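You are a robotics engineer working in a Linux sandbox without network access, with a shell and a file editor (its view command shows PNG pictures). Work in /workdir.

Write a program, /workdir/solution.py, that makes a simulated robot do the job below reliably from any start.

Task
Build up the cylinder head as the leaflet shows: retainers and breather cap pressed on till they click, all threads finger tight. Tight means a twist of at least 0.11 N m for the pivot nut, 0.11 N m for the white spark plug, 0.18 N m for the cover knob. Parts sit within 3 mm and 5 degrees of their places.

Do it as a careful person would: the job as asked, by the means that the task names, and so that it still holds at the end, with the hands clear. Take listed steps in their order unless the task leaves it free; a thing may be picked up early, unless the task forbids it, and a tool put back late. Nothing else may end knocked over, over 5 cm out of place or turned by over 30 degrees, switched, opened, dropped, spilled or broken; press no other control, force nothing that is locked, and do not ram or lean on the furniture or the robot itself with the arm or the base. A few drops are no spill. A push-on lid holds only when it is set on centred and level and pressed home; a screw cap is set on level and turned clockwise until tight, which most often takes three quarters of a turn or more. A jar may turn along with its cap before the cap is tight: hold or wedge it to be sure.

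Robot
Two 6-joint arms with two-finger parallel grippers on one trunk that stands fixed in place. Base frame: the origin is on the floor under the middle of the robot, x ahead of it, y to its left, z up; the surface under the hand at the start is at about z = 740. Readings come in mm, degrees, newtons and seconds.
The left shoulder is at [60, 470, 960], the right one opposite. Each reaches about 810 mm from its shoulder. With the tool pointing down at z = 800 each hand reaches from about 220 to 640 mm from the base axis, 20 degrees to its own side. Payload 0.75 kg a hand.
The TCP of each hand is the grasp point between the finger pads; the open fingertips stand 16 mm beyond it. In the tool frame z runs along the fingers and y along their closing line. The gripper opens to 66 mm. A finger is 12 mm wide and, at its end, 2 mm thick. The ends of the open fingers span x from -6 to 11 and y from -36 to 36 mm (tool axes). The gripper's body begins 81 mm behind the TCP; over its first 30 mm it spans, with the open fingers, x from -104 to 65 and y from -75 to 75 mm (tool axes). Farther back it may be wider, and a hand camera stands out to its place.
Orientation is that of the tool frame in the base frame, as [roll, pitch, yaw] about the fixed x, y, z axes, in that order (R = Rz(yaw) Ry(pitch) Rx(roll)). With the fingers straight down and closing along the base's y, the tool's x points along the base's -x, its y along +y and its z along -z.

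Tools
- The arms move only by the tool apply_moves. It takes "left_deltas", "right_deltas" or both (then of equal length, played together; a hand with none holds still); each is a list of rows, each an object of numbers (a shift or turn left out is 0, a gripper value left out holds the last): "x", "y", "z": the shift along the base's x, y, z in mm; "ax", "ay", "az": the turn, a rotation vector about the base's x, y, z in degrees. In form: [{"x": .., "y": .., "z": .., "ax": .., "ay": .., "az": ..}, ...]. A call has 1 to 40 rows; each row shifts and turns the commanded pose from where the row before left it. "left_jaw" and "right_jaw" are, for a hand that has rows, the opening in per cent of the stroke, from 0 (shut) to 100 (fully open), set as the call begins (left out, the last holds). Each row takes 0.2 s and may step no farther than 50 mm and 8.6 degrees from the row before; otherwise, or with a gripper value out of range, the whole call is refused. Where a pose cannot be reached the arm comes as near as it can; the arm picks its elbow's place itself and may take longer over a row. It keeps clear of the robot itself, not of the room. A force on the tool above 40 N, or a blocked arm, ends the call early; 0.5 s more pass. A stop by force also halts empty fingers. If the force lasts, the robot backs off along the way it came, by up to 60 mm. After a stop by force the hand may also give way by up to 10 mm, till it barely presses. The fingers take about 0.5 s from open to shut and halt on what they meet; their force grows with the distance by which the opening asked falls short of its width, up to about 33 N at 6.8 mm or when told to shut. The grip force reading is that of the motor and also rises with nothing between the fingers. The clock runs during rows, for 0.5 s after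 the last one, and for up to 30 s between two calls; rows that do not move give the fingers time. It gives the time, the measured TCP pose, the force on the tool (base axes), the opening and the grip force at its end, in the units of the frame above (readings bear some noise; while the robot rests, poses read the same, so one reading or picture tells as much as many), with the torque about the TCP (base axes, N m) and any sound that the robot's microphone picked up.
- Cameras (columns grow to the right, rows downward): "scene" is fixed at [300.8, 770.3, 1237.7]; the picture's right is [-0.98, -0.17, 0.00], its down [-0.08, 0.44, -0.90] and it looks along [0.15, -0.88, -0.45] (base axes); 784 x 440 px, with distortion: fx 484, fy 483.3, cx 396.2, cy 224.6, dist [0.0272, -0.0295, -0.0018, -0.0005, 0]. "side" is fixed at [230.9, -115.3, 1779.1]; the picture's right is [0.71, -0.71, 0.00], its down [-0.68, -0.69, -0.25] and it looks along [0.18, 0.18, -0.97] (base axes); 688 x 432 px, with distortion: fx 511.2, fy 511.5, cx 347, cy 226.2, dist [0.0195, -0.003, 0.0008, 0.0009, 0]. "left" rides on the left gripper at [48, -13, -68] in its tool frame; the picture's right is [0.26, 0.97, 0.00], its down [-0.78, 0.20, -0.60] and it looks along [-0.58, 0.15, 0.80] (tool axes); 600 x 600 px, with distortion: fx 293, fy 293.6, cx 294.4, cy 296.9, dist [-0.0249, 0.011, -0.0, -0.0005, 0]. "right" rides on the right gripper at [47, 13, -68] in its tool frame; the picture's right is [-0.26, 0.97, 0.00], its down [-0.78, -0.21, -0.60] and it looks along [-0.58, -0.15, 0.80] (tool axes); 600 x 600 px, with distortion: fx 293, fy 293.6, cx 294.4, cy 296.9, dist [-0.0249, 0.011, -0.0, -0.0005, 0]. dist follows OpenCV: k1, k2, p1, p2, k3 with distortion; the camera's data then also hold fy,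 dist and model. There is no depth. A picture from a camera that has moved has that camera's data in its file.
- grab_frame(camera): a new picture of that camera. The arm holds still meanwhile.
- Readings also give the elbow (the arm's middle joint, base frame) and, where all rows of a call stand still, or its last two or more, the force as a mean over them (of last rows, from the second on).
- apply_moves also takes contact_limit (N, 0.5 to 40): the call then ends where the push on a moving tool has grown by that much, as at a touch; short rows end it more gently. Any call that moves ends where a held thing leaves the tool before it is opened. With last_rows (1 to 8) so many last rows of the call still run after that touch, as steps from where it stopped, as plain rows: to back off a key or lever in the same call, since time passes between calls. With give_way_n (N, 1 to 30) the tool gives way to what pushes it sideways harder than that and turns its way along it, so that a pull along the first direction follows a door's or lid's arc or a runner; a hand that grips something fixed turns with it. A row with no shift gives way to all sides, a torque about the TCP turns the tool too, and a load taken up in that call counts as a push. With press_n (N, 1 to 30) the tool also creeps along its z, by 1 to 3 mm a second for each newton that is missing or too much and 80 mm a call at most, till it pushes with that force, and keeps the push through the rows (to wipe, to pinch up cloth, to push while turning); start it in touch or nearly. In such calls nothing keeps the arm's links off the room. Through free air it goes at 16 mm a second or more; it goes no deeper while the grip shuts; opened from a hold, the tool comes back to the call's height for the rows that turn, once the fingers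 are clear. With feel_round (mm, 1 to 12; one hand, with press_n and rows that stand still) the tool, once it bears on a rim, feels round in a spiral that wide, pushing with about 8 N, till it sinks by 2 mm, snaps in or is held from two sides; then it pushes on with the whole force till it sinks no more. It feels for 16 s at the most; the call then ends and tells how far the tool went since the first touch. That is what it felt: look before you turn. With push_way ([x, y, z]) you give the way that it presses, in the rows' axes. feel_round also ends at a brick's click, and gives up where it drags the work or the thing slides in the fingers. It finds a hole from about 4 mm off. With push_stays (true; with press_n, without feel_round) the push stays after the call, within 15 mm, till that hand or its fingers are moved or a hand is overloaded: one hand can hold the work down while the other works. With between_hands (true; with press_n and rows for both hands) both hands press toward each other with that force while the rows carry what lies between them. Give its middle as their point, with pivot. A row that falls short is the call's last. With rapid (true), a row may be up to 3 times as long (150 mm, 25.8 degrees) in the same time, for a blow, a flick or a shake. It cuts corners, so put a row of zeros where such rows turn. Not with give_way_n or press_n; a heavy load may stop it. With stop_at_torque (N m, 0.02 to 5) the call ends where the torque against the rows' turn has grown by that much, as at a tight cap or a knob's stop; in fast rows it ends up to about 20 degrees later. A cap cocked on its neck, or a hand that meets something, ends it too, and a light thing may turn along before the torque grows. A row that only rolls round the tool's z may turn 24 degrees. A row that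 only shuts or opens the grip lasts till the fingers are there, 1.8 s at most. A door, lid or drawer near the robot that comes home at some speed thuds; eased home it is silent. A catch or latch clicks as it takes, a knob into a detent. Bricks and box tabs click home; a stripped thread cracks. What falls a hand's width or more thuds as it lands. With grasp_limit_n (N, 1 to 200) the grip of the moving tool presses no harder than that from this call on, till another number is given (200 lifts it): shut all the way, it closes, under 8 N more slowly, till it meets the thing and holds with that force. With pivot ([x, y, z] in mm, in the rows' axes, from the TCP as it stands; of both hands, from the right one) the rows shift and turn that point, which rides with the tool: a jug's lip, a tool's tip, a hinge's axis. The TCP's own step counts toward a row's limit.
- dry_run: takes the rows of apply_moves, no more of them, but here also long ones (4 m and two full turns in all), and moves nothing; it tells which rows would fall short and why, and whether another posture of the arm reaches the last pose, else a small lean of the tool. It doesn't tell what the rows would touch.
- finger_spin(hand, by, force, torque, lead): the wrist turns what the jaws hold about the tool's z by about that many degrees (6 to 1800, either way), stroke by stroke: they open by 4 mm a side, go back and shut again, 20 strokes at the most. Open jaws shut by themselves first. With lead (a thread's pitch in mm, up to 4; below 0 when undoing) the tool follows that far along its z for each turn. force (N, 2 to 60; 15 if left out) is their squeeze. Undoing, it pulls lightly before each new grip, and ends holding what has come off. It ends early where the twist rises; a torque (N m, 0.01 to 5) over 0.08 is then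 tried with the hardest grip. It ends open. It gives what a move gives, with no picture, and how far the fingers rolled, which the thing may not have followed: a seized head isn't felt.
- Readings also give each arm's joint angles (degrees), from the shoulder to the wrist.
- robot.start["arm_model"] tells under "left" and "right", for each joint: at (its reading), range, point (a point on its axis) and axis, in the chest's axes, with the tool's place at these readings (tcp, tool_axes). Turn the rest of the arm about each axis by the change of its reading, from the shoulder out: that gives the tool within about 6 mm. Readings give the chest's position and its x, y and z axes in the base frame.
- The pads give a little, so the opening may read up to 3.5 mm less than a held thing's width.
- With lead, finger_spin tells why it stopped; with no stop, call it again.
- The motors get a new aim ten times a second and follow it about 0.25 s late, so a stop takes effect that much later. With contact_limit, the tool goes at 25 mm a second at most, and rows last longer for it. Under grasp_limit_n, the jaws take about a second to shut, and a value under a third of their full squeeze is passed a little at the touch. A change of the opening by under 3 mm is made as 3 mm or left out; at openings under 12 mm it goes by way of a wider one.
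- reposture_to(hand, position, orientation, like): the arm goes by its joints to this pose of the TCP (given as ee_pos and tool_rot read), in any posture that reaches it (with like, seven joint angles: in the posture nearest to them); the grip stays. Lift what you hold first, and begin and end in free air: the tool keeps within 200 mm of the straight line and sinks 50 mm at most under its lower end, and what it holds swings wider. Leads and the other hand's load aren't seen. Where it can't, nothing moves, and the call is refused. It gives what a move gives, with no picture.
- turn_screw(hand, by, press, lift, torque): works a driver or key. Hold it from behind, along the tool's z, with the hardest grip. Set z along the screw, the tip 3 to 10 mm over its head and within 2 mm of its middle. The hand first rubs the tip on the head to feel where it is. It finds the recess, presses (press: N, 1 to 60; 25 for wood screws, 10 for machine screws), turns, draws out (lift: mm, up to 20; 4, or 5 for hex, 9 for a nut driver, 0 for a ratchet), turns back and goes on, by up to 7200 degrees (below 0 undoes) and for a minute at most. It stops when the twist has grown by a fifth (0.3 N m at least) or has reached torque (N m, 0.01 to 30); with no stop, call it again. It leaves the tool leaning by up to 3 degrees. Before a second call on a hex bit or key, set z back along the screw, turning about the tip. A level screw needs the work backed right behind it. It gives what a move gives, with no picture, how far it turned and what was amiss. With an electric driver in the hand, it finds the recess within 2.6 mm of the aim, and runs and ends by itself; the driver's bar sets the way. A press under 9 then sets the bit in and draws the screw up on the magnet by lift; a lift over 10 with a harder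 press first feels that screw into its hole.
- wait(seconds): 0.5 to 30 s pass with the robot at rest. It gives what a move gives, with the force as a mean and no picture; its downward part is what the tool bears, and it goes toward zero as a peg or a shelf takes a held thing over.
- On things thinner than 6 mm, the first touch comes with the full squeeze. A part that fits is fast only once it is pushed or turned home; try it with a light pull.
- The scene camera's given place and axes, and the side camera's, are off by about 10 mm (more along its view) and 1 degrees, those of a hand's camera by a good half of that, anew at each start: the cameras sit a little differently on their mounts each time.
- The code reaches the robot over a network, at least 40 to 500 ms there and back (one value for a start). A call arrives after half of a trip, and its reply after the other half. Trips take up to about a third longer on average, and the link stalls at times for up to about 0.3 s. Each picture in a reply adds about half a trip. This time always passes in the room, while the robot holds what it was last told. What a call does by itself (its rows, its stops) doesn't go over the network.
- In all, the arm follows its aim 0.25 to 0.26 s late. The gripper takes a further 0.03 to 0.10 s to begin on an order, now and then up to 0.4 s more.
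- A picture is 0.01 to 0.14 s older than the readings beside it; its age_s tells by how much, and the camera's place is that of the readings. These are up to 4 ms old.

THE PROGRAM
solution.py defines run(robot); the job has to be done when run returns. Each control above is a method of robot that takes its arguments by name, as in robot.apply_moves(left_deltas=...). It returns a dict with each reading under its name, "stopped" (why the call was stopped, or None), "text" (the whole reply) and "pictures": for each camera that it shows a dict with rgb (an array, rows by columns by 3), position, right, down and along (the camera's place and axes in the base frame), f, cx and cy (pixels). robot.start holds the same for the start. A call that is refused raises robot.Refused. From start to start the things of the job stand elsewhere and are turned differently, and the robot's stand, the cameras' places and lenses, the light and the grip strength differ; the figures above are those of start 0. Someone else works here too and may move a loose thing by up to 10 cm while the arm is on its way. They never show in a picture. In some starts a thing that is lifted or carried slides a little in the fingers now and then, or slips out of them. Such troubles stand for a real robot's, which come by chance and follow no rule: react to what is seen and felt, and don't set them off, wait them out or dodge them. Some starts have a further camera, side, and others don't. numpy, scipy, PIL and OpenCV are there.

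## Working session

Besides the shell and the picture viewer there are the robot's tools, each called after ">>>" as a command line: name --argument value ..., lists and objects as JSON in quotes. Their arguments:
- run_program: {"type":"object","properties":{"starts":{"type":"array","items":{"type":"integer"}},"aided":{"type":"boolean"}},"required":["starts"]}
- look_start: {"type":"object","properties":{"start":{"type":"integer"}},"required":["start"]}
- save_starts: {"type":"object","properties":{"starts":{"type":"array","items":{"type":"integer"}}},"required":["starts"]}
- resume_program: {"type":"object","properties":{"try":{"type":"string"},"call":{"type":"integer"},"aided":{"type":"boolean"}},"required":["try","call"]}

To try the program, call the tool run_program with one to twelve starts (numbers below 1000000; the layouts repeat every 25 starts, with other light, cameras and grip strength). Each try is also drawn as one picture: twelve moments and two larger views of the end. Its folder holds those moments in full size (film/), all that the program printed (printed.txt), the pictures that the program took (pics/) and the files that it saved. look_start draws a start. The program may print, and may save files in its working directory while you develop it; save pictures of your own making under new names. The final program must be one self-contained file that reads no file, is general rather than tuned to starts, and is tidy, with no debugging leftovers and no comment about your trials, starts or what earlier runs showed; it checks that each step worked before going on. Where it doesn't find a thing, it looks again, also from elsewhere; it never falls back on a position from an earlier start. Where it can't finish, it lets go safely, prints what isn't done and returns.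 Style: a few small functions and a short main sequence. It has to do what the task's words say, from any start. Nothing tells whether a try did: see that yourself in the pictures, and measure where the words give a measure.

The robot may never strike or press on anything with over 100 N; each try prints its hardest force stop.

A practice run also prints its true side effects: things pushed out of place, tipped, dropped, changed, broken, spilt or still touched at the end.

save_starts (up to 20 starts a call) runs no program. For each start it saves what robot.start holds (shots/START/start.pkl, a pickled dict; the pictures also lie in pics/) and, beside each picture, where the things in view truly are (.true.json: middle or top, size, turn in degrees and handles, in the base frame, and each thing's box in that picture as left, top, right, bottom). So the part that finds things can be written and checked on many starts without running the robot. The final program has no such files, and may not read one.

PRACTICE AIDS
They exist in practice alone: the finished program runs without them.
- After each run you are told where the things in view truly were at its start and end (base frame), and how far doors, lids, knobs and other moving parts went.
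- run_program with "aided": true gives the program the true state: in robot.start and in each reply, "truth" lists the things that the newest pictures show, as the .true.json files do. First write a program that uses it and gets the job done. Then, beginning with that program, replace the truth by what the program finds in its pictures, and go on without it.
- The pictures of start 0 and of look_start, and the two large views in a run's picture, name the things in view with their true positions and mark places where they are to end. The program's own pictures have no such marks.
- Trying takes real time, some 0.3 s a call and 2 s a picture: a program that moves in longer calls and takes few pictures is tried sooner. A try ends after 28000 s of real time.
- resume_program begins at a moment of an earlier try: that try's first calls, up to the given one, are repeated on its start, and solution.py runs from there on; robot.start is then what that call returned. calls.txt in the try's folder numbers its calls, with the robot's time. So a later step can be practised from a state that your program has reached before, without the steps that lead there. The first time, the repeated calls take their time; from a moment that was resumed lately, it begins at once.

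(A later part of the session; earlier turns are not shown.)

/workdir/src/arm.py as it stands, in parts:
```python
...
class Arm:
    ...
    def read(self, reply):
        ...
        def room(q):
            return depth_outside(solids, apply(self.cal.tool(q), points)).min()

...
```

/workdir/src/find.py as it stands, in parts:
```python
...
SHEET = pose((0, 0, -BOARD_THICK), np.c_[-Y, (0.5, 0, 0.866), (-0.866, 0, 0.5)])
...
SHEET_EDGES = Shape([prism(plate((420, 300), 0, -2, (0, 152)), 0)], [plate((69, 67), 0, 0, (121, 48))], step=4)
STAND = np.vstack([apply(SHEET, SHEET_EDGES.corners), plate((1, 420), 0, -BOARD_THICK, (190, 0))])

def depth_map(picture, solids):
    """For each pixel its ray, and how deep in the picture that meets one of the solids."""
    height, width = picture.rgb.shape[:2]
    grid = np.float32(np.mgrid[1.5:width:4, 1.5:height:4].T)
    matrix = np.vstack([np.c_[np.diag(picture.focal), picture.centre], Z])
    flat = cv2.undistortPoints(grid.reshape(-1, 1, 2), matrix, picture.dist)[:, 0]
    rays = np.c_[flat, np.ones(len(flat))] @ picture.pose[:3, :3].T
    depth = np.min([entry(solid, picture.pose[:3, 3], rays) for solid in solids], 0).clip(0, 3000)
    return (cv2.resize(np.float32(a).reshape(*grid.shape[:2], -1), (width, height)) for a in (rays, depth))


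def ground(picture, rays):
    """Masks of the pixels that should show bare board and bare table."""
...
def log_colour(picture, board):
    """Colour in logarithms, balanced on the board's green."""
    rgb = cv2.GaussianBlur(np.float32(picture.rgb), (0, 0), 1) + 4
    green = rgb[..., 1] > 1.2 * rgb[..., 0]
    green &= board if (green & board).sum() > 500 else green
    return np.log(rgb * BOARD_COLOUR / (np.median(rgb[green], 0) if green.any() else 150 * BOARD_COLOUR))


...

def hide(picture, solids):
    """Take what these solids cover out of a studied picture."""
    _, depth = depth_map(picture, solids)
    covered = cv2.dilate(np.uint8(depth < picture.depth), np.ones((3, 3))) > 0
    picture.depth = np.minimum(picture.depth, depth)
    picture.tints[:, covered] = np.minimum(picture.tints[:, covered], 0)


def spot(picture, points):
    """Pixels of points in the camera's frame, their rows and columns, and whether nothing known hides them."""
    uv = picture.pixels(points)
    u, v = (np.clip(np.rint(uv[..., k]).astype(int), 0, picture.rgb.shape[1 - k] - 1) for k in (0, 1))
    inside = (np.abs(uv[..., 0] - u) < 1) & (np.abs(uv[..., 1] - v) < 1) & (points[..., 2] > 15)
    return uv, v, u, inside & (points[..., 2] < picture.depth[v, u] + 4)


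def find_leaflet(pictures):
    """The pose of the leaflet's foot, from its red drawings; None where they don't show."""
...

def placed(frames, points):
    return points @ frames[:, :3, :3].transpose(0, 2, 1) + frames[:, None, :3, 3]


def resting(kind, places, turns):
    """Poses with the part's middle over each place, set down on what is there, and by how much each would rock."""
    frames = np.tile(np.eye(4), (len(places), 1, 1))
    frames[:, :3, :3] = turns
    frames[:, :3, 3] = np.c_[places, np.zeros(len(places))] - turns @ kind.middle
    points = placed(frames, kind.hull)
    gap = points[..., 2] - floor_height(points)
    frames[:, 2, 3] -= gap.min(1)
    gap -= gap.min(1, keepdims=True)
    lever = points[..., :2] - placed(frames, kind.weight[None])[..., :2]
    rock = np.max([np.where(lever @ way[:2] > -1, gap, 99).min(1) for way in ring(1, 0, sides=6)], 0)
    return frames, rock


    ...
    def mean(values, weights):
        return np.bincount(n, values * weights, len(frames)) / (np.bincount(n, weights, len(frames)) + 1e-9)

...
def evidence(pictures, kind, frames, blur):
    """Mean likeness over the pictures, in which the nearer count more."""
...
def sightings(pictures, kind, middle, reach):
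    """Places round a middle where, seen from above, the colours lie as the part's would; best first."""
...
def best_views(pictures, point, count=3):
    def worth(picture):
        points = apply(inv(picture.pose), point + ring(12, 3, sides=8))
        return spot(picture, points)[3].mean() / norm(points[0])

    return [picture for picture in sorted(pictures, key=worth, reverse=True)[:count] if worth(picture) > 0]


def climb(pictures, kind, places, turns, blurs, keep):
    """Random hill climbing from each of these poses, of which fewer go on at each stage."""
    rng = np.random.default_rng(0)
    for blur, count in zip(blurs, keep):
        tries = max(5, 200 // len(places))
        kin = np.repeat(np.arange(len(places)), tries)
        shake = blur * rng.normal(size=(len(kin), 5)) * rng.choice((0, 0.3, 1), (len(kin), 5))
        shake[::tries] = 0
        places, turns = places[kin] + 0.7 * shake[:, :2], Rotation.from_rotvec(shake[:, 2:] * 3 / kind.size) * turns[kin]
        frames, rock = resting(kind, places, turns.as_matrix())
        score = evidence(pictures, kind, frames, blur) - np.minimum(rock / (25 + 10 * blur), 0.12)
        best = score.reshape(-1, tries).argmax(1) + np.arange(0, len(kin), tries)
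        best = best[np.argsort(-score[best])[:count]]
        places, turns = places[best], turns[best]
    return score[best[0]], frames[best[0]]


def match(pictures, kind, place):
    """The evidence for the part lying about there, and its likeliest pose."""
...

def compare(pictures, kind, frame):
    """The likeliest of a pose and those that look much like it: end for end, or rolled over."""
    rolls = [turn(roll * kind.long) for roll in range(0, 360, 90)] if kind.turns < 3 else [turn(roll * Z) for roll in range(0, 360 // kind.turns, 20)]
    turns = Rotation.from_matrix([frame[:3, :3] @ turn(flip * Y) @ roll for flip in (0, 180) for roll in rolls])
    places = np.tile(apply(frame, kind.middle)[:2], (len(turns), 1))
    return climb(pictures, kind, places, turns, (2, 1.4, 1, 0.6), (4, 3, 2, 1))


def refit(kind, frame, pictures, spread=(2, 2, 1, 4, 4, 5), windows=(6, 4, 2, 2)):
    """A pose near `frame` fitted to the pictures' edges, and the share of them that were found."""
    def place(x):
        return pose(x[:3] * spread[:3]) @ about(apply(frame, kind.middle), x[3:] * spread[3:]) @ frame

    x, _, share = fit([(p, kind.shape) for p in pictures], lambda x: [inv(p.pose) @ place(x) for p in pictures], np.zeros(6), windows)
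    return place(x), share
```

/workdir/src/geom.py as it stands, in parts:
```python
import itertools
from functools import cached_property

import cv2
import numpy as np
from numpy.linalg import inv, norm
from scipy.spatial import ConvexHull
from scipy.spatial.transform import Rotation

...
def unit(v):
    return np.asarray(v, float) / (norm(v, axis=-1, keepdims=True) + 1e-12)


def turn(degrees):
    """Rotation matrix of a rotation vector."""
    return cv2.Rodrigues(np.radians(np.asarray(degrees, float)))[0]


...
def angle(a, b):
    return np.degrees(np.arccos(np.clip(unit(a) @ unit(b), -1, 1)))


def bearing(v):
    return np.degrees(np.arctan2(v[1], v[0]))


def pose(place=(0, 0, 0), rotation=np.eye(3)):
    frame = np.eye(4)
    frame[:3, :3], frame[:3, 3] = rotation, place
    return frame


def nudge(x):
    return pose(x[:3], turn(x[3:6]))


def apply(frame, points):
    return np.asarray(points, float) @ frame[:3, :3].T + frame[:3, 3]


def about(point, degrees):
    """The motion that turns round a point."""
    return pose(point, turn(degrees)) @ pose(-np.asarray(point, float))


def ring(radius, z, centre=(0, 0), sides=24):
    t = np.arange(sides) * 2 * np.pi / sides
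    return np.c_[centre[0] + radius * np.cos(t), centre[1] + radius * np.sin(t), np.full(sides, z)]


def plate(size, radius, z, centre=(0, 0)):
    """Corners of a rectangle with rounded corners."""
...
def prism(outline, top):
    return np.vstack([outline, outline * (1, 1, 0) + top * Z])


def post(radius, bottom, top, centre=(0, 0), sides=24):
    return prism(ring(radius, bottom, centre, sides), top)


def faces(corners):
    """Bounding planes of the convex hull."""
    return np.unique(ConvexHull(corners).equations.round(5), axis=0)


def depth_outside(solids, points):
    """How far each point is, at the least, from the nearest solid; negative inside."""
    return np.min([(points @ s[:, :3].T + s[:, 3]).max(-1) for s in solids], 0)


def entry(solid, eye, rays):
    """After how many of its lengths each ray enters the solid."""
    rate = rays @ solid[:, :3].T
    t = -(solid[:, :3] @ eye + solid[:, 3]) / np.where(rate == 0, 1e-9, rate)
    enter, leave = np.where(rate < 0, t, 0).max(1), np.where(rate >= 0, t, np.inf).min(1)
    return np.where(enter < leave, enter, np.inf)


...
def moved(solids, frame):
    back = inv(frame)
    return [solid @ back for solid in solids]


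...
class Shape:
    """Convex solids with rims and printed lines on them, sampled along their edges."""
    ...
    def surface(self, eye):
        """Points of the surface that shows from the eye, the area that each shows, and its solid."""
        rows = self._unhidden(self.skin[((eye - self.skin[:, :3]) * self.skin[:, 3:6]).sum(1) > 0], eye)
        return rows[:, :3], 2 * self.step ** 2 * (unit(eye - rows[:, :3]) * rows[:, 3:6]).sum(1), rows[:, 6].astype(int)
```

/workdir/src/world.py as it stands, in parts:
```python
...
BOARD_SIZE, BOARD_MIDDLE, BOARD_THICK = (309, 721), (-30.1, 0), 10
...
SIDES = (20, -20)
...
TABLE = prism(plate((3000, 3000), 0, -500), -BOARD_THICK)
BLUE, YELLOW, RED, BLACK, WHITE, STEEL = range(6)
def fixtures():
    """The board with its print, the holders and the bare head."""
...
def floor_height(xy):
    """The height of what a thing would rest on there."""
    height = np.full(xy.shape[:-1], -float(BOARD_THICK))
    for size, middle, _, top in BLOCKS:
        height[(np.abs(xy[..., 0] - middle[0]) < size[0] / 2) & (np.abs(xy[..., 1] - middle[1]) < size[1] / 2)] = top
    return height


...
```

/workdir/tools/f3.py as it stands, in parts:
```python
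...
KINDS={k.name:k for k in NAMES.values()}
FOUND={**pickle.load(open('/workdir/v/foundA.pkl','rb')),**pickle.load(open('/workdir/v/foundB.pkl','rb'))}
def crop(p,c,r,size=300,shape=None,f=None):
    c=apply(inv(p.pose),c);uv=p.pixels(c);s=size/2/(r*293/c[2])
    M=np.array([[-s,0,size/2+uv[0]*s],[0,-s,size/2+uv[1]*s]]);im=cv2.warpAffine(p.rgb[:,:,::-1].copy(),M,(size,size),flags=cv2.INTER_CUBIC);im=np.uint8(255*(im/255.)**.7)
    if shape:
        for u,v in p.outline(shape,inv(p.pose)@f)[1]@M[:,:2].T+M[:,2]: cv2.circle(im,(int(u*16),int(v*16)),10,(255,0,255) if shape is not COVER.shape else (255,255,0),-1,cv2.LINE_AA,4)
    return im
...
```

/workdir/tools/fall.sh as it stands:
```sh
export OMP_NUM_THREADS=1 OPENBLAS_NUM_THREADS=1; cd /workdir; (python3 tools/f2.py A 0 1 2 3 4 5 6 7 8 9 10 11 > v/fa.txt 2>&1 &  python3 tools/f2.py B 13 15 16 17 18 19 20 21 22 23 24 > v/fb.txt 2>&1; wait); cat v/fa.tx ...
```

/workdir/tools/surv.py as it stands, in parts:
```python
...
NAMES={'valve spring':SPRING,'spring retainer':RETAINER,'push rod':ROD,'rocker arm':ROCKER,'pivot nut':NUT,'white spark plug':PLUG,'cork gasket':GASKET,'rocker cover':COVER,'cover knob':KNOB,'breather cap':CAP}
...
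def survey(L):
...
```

View /workdir/v/b.png

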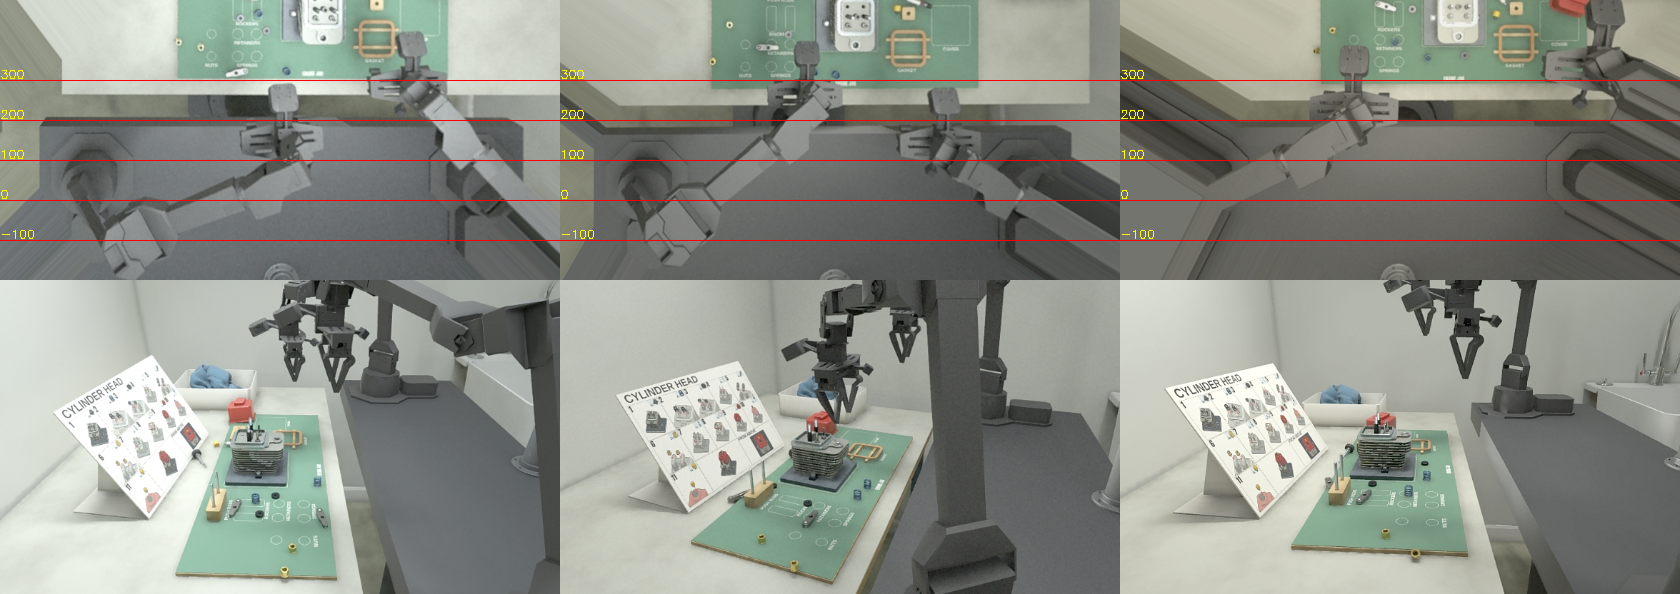

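```bash
cd /workdir; cat > src/parts.py <<'EOF'
from kin import *

# ---------------------------------------------------------------- the parts
# A part's frame has its origin in the middle of its underside.

UPRIGHT, FLIPPED, LYING, ON_EDGE = (turn(degrees * X) for degrees in (0, 180, 90, -90))


@dataclass(eq=False)
class Kind:
    name: str
    pieces: list            # corners and colour of each convex piece
    rims: list
    rests: list             # the ways it may come to lie
    grips: list             # middle, heading and width of each grip
    heights: tuple          # over its place: clear of all, about to enter, resting loosely
    lean: float = 35        # of the hand, at the most, when it goes in
    turns: int = 24         # how often in a full turn it looks the same
    reversible: bool = False
    weight: float = 0       # height of its centre of mass over its middle

    def __post_init__(self):
        solids, self.tints = [corners for corners, _ in self.pieces], np.array([tint for _, tint in self.pieces])
        low, high = np.vstack(solids).min(0), np.vstack(solids).max(0)
        self.middle, self.size, self.breadth = (low + high) / 2, norm(high - low), min(high - low)
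        self.shape = Shape(solids, self.rims, step=1 + (self.size > 120))
        self.sketch = Shape(solids, self.rims, step=min(self.size, 2.5 * self.breadth + 15) / 12)
        corners = self.shape.corners[ConvexHull(self.shape.corners).vertices]
        self.hull = np.vstack([self.sketch.skin[:, :3], corners[::1 + (self.turns > 6)]])
        self.long = X if self.turns < 3 else Z

    def alike(self, frame):
        """The poses that can't be told from this one."""
        ends = [frame, frame @ about(self.middle, 180 * X)][:1 + self.reversible]
        return [end @ pose(rotation=turn(360 * k / self.turns * Z)) for end in ends for k in range(self.turns)]


def hexagon(across, bottom, top):
    return post(across / 3 ** 0.5, bottom, top, sides=6)


def lathe(*profile):
    return np.vstack([ring(radius, z) for radius, z in profile])


def bore(radius, top):
    return [ring(radius, top), ring(radius, 0)[::-1]]


def band(outer, inner, top):
    """A flat loop as convex pieces."""
    pairs = zip(outer, inner, np.roll(outer, 1, 0), np.roll(inner, 1, 0))
    return [prism(np.array(corners), top) for corners in pairs]


def both_ways(middle, heading, width):
    return [(middle, heading, width), (middle, heading + 180, width)]


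SPRING = Kind("valve spring", [(post(9.5, 0, 21), BLUE)], bore(7.5, 21), [UPRIGHT, LYING],
              [((0, 0, 15), 0, 19)], (35, 35, 0), reversible=True)
RETAINER = Kind("spring retainer", [(post(10.2, 0, 6.7), BLACK)], bore(4.1, 6.7), [UPRIGHT, LYING],
                [((0, 0, 6.3), 0, 20)], (12, 12, 1), reversible=True)
ROD = Kind("push rod", [(lathe((1, 0), (2.6, 0.8), (3.5, 2.5), (3.5, 91.5), (2.6, 93.2), (1, 94)), STEEL)], [], [LYING],
           [((0, 0, 85), 0, 6.5)], (62, 62, 0), lean=70, reversible=True)
ROCKER = Kind("rocker arm", [(prism(np.vstack([ring(5.4, 0, (-21.8, 0)), ring(7.7, 0, (23.5, 0))]), 10), STEEL),
                             (prism(np.vstack([ring(8.5, 0), ring(5, 0, (-12, 0), 4), ring(5, 0, (12, 0), 4)]), 10), STEEL),
                             (lathe((5.5, 10), (4.1, 12.2), (1.5, 13.3)) + 24 * X, STEEL)],
              [*bore(4.5, 10), ring(5.6, 10, (24, 0))], [UPRIGHT, LYING, ON_EDGE],
              both_ways((3, 0, 6.5), 0, 16.4), (23, 23, 0), turns=1)
NUT = Kind("pivot nut", [(hexagon(13.6, 1.2, 12.6), YELLOW), (post(8.3, 0, 1.2), YELLOW)], bore(4.3, 12.6), [UPRIGHT, FLIPPED, LYING],
           [((0, 0, 8.5), 0, 13.5)], (13.5, 13.5, 8), turns=6)
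PLUG = Kind("spark plug", [(post(6.7, 1, 17.5), BLACK), (post(9.2, 17.5, 25.4), STEEL), (hexagon(20.9, 25.4, 35.3), STEEL),
                           (lathe((6, 35.3), (5.4, 69.5)), WHITE), (post(2, 69.5, 77), STEEL)], [], [LYING],
            [((0, 0, 45), heading, 11.5) for heading in (0, 15, 30, 45)], (20, 20, 10), lean=100, turns=6, weight=-10)
GASKET = Kind("gasket", [(piece, YELLOW) for piece in band(plate((98, 94), 18, 0), plate((80, 76), 9, 0), 4)], [], [UPRIGHT],
              [grip for x in (-27, -14, 0, 14, 27) for grip in both_ways((x, 42.5, 6.3), 0, 9)] + both_ways((44.5, 0, 6.3), 90, 9),
              (58, 14, 7), lean=40, turns=2)
COVER = Kind("rocker cover", [(prism(plate((87, 82.2), 11.7, 3), 53.5), RED), (prism(plate((98, 94), 17.6, 0), 3), RED),
                              (prism(plate((65, 35.5), 8.5, 53.5, (6.5, 0)), 65), RED)],
             [ring(3.2, 65), ring(4.6, 65, (28, 0))], [UPRIGHT], both_ways((0, 0, 60.5), 0, 35), (54, 6, 0), turns=1)
KNOB = Kind("cover knob", [(post(13.3, 65, 76), BLACK), (post(6, 59.5, 65), STEEL), (post(2.6, 0, 59.5), STEEL)], [], [LYING],
            [((0, 0, 69.5), 0, 26)], (62, 62, 9), lean=100, weight=12)
CAP = Kind("breather cap", [(lathe((8.8, 9.3), (8.8, 21.3), (6.6, 24)), YELLOW), (lathe((3.3, 0), (4.2, 1.5), (4.2, 9.3)), BLACK)], [],
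           [LYING, FLIPPED], [((0, 0, 16), 0, 17.5)], (12, 12, 5), lean=100, weight=4)


@dataclass(eq=False)
class Part:
    kind: Kind
    goal: np.ndarray
    home: np.ndarray = None     # where it stands in a holder
    pose: np.ndarray = None
    placed: bool = False
    done: bool = False

    def solids(self):
        return [] if self.pose is None else moved(self.kind.shape.solids, self.pose)


def parts_list():
    """In the leaflet's order."""
    pairs = [(SPRING, -4, 96), (RETAINER, -4, 118.5), (ROD, 42, 38), (ROCKER, 18, 128.5), (NUT, 18, 138.6)]
    singles = [(PLUG, -54.2, 82), (GASKET, 18, 98), (COVER, 18, 102), (KNOB, 18, 108), (CAP, 46, 157.7)]
    parts = [Part(kind, pose((x, y, z))) for kind, x, z in pairs for y in SIDES]
    for part, y in zip((part for part in parts if part.kind is ROD), (200, 150)):
        part.home = part.pose = pose((80.3, y, 0))
    return parts + [Part(kind, pose((x, 0, z))) for kind, x, z in singles]
EOF
python3 - <<'EOF'
s=open('/workdir/src/geom.py').read()
s=s.replace("import itertools\n","import itertools\nfrom collections import namedtuple\nfrom dataclasses import dataclass\n").replace("from scipy.spatial import ConvexHull\n","from scipy.optimize import LinearConstraint, milp\nfrom scipy.spatial import ConvexHull\n")
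s=s.replace('''def about(''','''def apply_each(frames, points):
    return points @ frames[:, :3, :3].transpose(0, 2, 1) + frames[:, None, :3, 3]


def lifted(frame, height, way=Z):
    return pose(height * way) @ frame


def about(''')
open('/workdir/src/geom.py','w').write(s)
s=open('/workdir/src/find.py').read()
s=s.replace('''def placed(frames, points):
    return points @ frames[:, :3, :3].transpose(0, 2, 1) + frames[:, None, :3, 3]


''','').replace('placed(','apply_each(')
s=s.replace("kind.weight[None]","kind.middle + [kind.weight * Z]")
s=s.replace("STAND = np.vstack([apply(SHEET, SHEET_EDGES.corners), plate((1, 420), 0, -BOARD_THICK, (190, 0))])","STAND = np.vstack([apply(SHEET, SHEET_EDGES.corners), plate((1, 440), 0, -BOARD_THICK, (190, 0))])")
s=s[:s.index('def compare(')]+'''def compare(pictures, kind, frame):
    """The likeliest of a pose and those that look much like it: end for end, or rolled over."""
    if kind.rests == [UPRIGHT]:
        changes = [turn(yaw * Z) for yaw in range(0, 360, 90)]
    else:
        rolls = range(0, 360, 90) if kind.turns < 3 else range(0, 360 // kind.turns, 20)
        changes = [turn(flip * Y) @ turn(roll * kind.long) for flip in (0, 180) for roll in rolls]
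    places = np.tile(apply(frame, kind.middle)[:2], (len(changes), 1))
    return climb(pictures, kind, places, Rotation.from_matrix(frame[:3, :3] @ changes), (2.5, 2, 1.4, 1, 0.6), (6, 4, 3, 2, 1))


def refit(kind, frame, pictures, spread, axes=None, wide=False):
    """A pose near `frame` fitted to the pictures' edges, and the share of them that were found."""
    axes = pose(apply(frame, kind.middle)) if axes is None else axes
    views, x = [(picture, kind.shape) for picture in pictures], np.zeros(6)

    def at(x):
        return axes @ nudge(x * spread) @ inv(axes) @ frame

    def place(x):
        return [inv(picture.pose) @ at(x) for picture in pictures]

    if wide:
        x = search(views, place, x, np.geomspace(25, 3, 9))
    x, _, share = fit(views, place, x, (8, 5, 3, 2))
    return at(x), share


def polish(kind, frame, pictures):
    """Fit a resting part closely; one that stands on flat ground is set dead level."""
    middle, axis = apply(frame, kind.middle), frame[:3, 2]
    up = Z * np.sign(axis[2])
    level = angle(axis, up) < 14 and (kind is GASKET or not np.ptp(floor_height(apply(frame, kind.hull))))
    if level:
        frame = about(middle, unit(np.cross(axis, up)) * angle(axis, up)) @ frame
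        frame = resting(kind, middle[None, :2], frame[None, :3, :3])[0][0]
    frame, share = refit(kind, frame, pictures, (2, 2, 0.5, 0.05, 0.05, 8) if level else (2, 2, 1, 4, 4, 5))
    if kind.turns > 6 and not level:
        frame = frame @ pose(rotation=turn(bearing(frame[2, :2]) * Z))
    return frame, share


def overlap(a, b):
    """Whether two (kind, pose) take up the same room."""
    return any((depth_outside(moved(k1.shape.solids, f1), apply(f2, k2.sketch.skin[:, :3])) < 2).mean() > 0.25
               for (k1, f1), (k2, f2) in ((a, b), (b, a)))


def allot(leads, wanted):
    """Of the (evidence, kind, pose) leads those that fit together best, at most as many of each kind as are wanted."""
    if not leads:
        return []
    rows = [[lead[1] is kind for lead in leads] for kind in wanted]
    clashes = [np.isin(np.arange(len(leads)), pair) for pair in itertools.combinations(range(len(leads)), 2)
               if overlap(leads[pair[0]][1:], leads[pair[1]][1:])]
    limits = LinearConstraint(np.array(rows + clashes, float), 0, [*wanted.values()] + [1] * len(clashes))
    worth = [score * kind.size ** 0.25 for score, kind, _ in leads]
    chosen = milp(-np.array(worth), constraints=limits, integrality=1, bounds=(0, 1)).x > 0.5
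    return sorted(itertools.compress(leads, chosen), key=lambda lead: -lead[0])


class Scene:
    """What stands where, as far as it is known."""

    GROUPS = [COVER], [GASKET], [SPRING, NUT, CAP], [KNOB, PLUG, ROCKER, RETAINER, ROD]

    def __init__(self, deck):
        self.fixtures, self.parts, self.refuted = fixtures(), parts_list(), []
        self.furniture = [faces(corners) for corners in (TABLE, TUB, deck)]
        self.leaflet = faces(STAND * (1, 1.6, 1) + 170 * X)

    def obstacles(self, *but):
        solids = [*self.fixtures.solids, *self.furniture, self.leaflet]
        return solids + [solid for part in self.parts if part not in but for solid in part.solids()]

    def study(self, pictures, *but):
        """Prepare pictures for finding these parts in them."""
        for picture in pictures:
            study(picture, [*self.fixtures.solids, *self.furniture, self.leaflet])
            hide(picture, [solid for part in self.parts if part not in but for solid in part.solids()])

    def place_leaflet(self, pictures):
        for picture in pictures:
            study(picture, self.fixtures.solids + self.furniture)
        found = find_leaflet(pictures)
        if found is not None:
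            self.leaflet = faces(apply(found, STAND))

    def locate(self, parts, pictures, middle=(20, 0), reach=(240, 450)):
        """Look for these parts in the pictures; one that isn't there is left without a pose."""
        for part in parts:
            part.pose = None
        self.study(pictures)
        for group in self.GROUPS:
            wanted = {kind: count for kind in group if (count := sum(part.kind is kind for part in parts))}
            leads = [(score, kind, frame) for kind in wanted for place in sightings(pictures, kind, middle, reach)[:4 + wanted[kind]]
                     for score, frame in [match(pictures, kind, place)] if score > 0.02 and not self.is_refuted(kind, frame)]
            for score, kind, frame in allot(leads, wanted):
                part = next(part for part in parts if part.kind is kind and part.pose is None)
                part.pose, _ = polish(kind, frame, best_views(pictures, apply(frame, kind.middle)))
                part.score = score  # dev
                for picture in pictures:
                    hide(picture, part.solids())

    def is_refuted(self, kind, frame):
        return any(other is kind and norm(apply(frame, kind.middle) - place) < 12 for other, place in self.refuted)
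'''
s=s.replace('''def hide(picture, solids):
    """Take what these solids cover out of a studied picture."""
    _, depth = depth_map(picture, solids)''','''def hide(picture, solids):
    """Take what these solids cover out of a studied picture."""
    _, depth = depth_map(picture, solids)''')
s=s.replace("depth = np.min([entry(solid, picture.pose[:3, 3], rays) for solid in solids], 0).clip(0, 3000)","depth = np.min([entry(solid, picture.pose[:3, 3], rays) for solid in solids] + [np.full(len(rays), 3000)], 0)")
s=s.replace("    if kind.rests == [UPRIGHT]:","    if kind in (COVER, GASKET):")
s=s.replace("        score = evidence(pictures, kind, frames, blur) - np.minimum(rock / (25 + 10 * blur), 0.12)\n","        usual = np.abs(frames[:, 2, 2] - kind.rests[0][2, 2]) < 0.4\n        score = evidence(pictures, kind, frames, blur) - np.minimum(rock / (25 + 10 * blur), 0.12) + 0.04 * usual\n")
open('/workdir/src/find.py','w').write(s)
s=open('/workdir/src/world.py').read()
s=s.replace("TABLE = ","TUB = prism(plate((320, 250), 0, -BOARD_THICK, (250, -560)), 85)\nTABLE = ")
open('/workdir/src/world.py','w').write(s)
EOF
cat > tools/f2.py <<'EOF'
import sys; sys.path[:0]=['/workdir/tools']
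from surv import *
INV={v:k for k,v in NAMES.items()}
out={}
for L in map(int,sys.argv[2:]):
    t0=time.time();P,T=survey(L);S=Scene(prism(plate((500,1300),0,-50,(-520,0)),90));S.place_leaflet(P);S.locate([p for p in S.parts if p.home is None],P);o=[];F=[]
    for part in S.parts:
        kind,f=part.kind,part.pose
        if kind is ROD: continue
        w=INV[kind].split()[-1][:4]
        if f is None: o.append(w+' NONE');continue
        c=apply(f,kind.middle);t=min((t for t in T if t['name'] in NAMES),key=lambda t:norm(t['c']-c));ok=t['name']==INV[kind] and norm(t['c']-c)<25
        a=angle(f[:3,2],Z);da=min(abs(a-t['tilt']),abs(180-a-t['tilt']) if kind.reversible else 999)
        bad=norm(t['c']-c)>3 or da>10
        if kind.turns==1 and t['tilt']<30: dy=(bearing(f[:,0])-t['yaw']-90+180)%360-180;bad|=abs(dy)>8
        if bad or not ok or part.score<.15: o.append(f"{w} {part.score:.2f}"+((f"?{norm(t['c']-c):.1f}/{a:.0f}:{t['tilt']}"+(f"/y{dy:.0f}" if kind.turns==1 and t['tilt']<30 else '') if bad else '') if ok else f"XX({t['name'].split()[-1][:4]})" if norm(t['c']-c)<40 else f"XX({c[0]:.0f},{c[1]:.0f})"))
        F.append((kind.name,f,part.score,ok and not bad,t))
    out[L]=F,S.leaflet;print(L,' | '.join(o),f'{time.time()-t0:.0f}s',flush=True)
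pickle.dump(out,open(f'/workdir/v/found{sys.argv[1]}.pkl','wb'))
EOF
bash tools/fall.sh
```

```text
0 plug 0.07?10.9/105:90 32s
1 nut 0.40?2.0/29:43 | gask NONE 27s
2 gask NONE 27s
3  31s
4  31s
5 reta 0.12XX(214,-203) | gask NONE 28s
6 nut 0.34XX(cap) | cap 0.46XX(nut) 31s
7 gask NONE | cove 0.30?1.5/8:9/y179 29s
8 reta 0.25XX(knob) | arm 0.53?2.1/15:0/y-1 | gask NONE | knob 0.29XX(-32,-158) 27s
9 gask NONE | knob 0.22XX(-35,-183) | cap 0.24?7.9/77:90 29s
10 gask NONE | knob 0.33XX(195,-38) | cap 0.40?8.7/84:90 29s
11 reta 0.37XX(244,-210) | gask NONE 29s
13 nut 0.40?2.6/0:180 | gask NONE | knob 0.40XX(gask) 30s
15 arm 0.59XX(-30,-164) | arm 0.43?4.1/160:19/y3 | plug 0.09XX(arm) | gask NONE | knob 0.41?3.7/75:71 29s
16 reta 0.59XX(248,273) | knob 0.25?3.2/72:71 30s
17 arm 0.46XX(-31,-159) | gask NONE | knob 0.50XX(gask) 28s
18 gask NONE 29s
19 arm 0.43XX(-35,-154) | nut 0.39XX(cap) | gask NONE | cap 0.47XX(nut) 28s
20 plug 0.12 | gask NONE | knob 0.12 27s
21 gask NONE 30s
22 plug 0.07XX(plug) | gask NONE 30s
23 reta 0.13XX(arm) | arm 0.50XX(-30,-156) | gask NONE 29s
24 spri 0.31?2.4/0:90 | arm 0.36XX(-120,-149) | nut 0.38?1.8/11:90 | gask NONE 30s
```

```bash
cd /workdir; cat > tools/f6.py <<'EOF'
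import sys; sys.path[:0]=['/workdir/tools']
from f3 import *
ims=[]
for a in sys.argv[1:]:
    L,n=a.split(':');L=int(L);P,T=survey(L);C=[e for e in FOUND[L][0] if n in e[0]];C.sort(key=lambda e:e[3])
    if n=='gask': k,f=GASKET,pose((-75,-165,8))
    else: name,f,sc,ok,t=C[0];k=KINDS[name]
    c=apply(f,k.middle);S=Scene(prism(plate((500,1300),0,-50,(-520,0)),90));S.leaflet=FOUND[L][1];S.study(P,*S.parts);N=best_views(P,c)
    for p in N[:2]:
        ims.append(crop(p,c,k.size*.7,220,k.shape,f));cv2.putText(ims[-1],a,(3,14),0,.5,(0,255,255))
        m=p.tints;v=np.zeros((600,600,3));v[m[STEEL]==0]=40;v[m[STEEL]>0]=(0,120,0)
        for j,col in((BLUE,(0,0,255)),(YELLOW,(255,255,0)),(RED,(255,0,0)),(BLACK,(255,0,255)),(WHITE,(255,255,255))): w=np.clip(m[j],0,1)[...,None];v=v*(1-w)+w*np.array(col)
        r=p.rgb;p.rgb=np.uint8(v);ims.append(crop(p,c,k.size*.7,220));p.rgb=r
    ims+=[ims[0]*0]*(-len(ims)%4)
ims+=[ims[0]*0]*(-len(ims)%8);cv2.imwrite('/workdir/v/b.png',np.vstack([np.hstack(ims[k:k+8]) for k in range(0,len(ims),8)]))
EOF
python3 tools/f6.py 1:gask 17:gask 16:reta 11:reta 6:cap 6:nut 24:valve 10:cap 10:knob 22:plug 0:plug 15:arm
```

```text
(no output)
```

View /workdir/v/b.png

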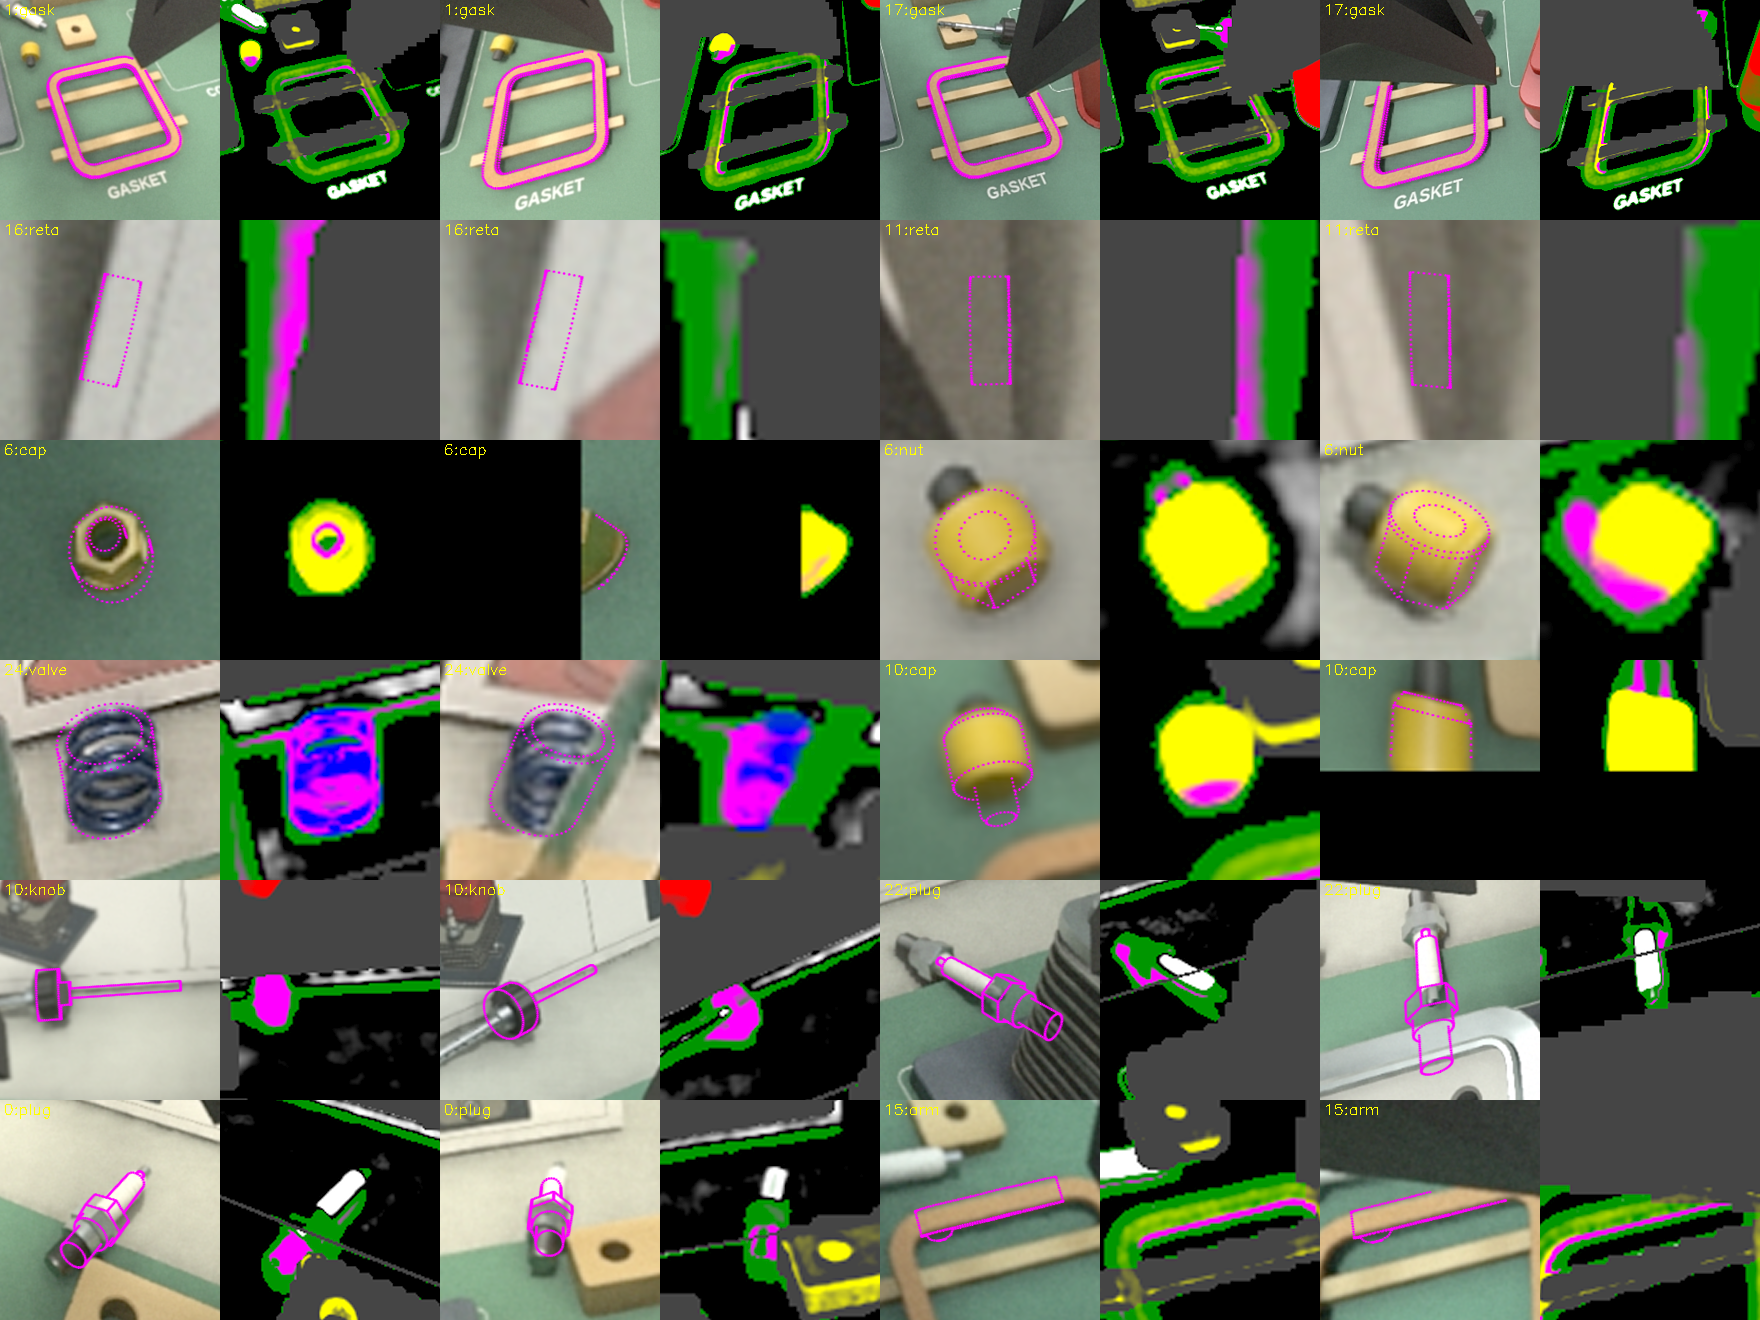

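```bash
cd /workdir; python3 - <<'EOF'
import sys; sys.path[:0]=['/workdir/tools']
from f3 import *
D={}
for L in sorted(FOUND):
    P,T=survey(L)
    for p in P:
        rays,p.depth=depth_map(p,FIX.solids+moved(p.blind,p.pose)+[faces(TABLE)]);b,_=ground(p,rays);c=log_colour(p,b);c=np.dstack([c[...,0]-c[...,1],c[...,2]-c[...,1],c[...,1]])
        def add(n,pts):
            _,v,u,seen=spot(p,apply(inv(p.pose),pts))
            if seen.mean()>.8: D.setdefault(n,[]).append(np.median(c[v,u][seen],0))
        add('gasket',plate((89,85),13,12,(-75,-165)));add('holder',ring(8,21,(82,-178)))
        for name,f,sc,ok,t in FOUND[L][0]:
            if ok and name!='gasket':
                k=KINDS[name];pts,_,own=k.shape.surface(apply(inv(f),p.pose[:3,3]))
                for o in set(own):
                    if (own==o).sum()>15: add(name+str(o),apply(f,pts[own==o]))
for n,v in sorted(D.items()): v=np.array(v);print(f'{n:18}',len(v),'red',np.percentile(v[:,0],(3,50,97)),'blue',np.percentile(v[:,1],(3,15,50,85,97)),'g',np.percentile(v[:,2],(3,50,97)))
EOF
```

```text
breather cap0      51 red [0.06 0.14 0.17] blue [-1.   -0.96 -0.79 -0.69 -0.59] g [-0.38 -0.15  0.12]
breather cap1      50 red [-0.13 -0.04  0.02] blue [-0.22 -0.13 -0.08 -0.04 -0.01] g [-1.27 -0.84 -0.44]
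cover knob0        40 red [-0.21 -0.02  0.01] blue [-0.12 -0.09 -0.02 -0.    0.02] g [-1.58 -1.24 -0.8 ]
cover knob1        38 red [-0.23 -0.06 -0.02] blue [-0.02  0.01  0.04  0.06  0.06] g [-1.1  -0.64 -0.19]
cover knob2        37 red [-0.16 -0.07 -0.02] blue [-0.01  0.    0.02  0.04  0.05] g [-0.59 -0.43 -0.14]
gasket             14 red [0.27 0.3  0.32] blue [-0.35 -0.35 -0.34 -0.33 -0.33] g [-0.34 -0.26 -0.17]
holder             69 red [0.11 0.16 0.17] blue [-0.33 -0.32 -0.29 -0.22 -0.21] g [-0.16 -0.01  0.1 ]
pivot nut0         84 red [-0.09  0.01  0.11] blue [-0.71 -0.66 -0.58 -0.48 -0.19] g [-0.77 -0.58 -0.17]
pivot nut1         84 red [-0.2  -0.08  0.03] blue [-0.46 -0.42 -0.36 -0.33 -0.3 ] g [-0.82 -0.58 -0.32]
rocker arm0        70 red [-0.22 -0.12 -0.01] blue [-0.08 -0.06 -0.03  0.03  0.05] g [-0.98 -0.71 -0.07]
rocker arm1        88 red [-0.32 -0.17 -0.  ] blue [-0.13 -0.1  -0.06  0.01  0.04] g [-1.17 -0.84 -0.19]
rocker arm2        86 red [-0.04 -0.02  0.01] blue [-0.    0.01  0.03  0.05  0.06] g [-0.82 -0.57 -0.2 ]
rocker cover0      33 red [0.77 0.9  1.07] blue [-0.16 -0.13 -0.09 -0.05 -0.01] g [-1.5  -1.32 -0.95]
rocker cover1      41 red [0.45 0.69 0.92] blue [-0.09 -0.09 -0.06 -0.    0.03] g [-1.4  -1.18 -0.7 ]
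rocker cover2      36 red [0.8  1.04 1.15] blue [-0.1  -0.08 -0.05 -0.01  0.02] g [-1.4  -1.15 -0.84]
spark plug0        62 red [-0.22 -0.04 -0.  ] blue [-0.1  -0.08 -0.03 -0.01  0.02] g [-1.28 -1.   -0.61]
spark plug1        61 red [-0.16 -0.06 -0.02] blue [-0.04  0.    0.02  0.05  0.07] g [-0.7  -0.44 -0.05]
spark plug2        58 red [-0.14 -0.06 -0.  ] blue [-0.06  0.    0.03  0.05  0.06] g [-0.72 -0.31  0.14]
spark plug3        59 red [-0.07 -0.01  0.01] blue [0.01 0.02 0.03 0.04 0.06] g [-0.07  0.15  0.29]
spark plug4        53 red [-0.09 -0.05  0.01] blue [-0.04  0.03  0.04  0.07  0.08] g [-0.47 -0.13  0.16]
spring retainer0   85 red [-0.24 -0.15 -0.03] blue [-0.04 -0.02  0.01  0.04  0.06] g [-1.68 -1.42 -0.68]
valve spring0      91 red [-0.4  -0.35 -0.27] blue [0.15 0.23 0.31 0.35 0.36] g [-1.23 -1.02 -0.73]
```

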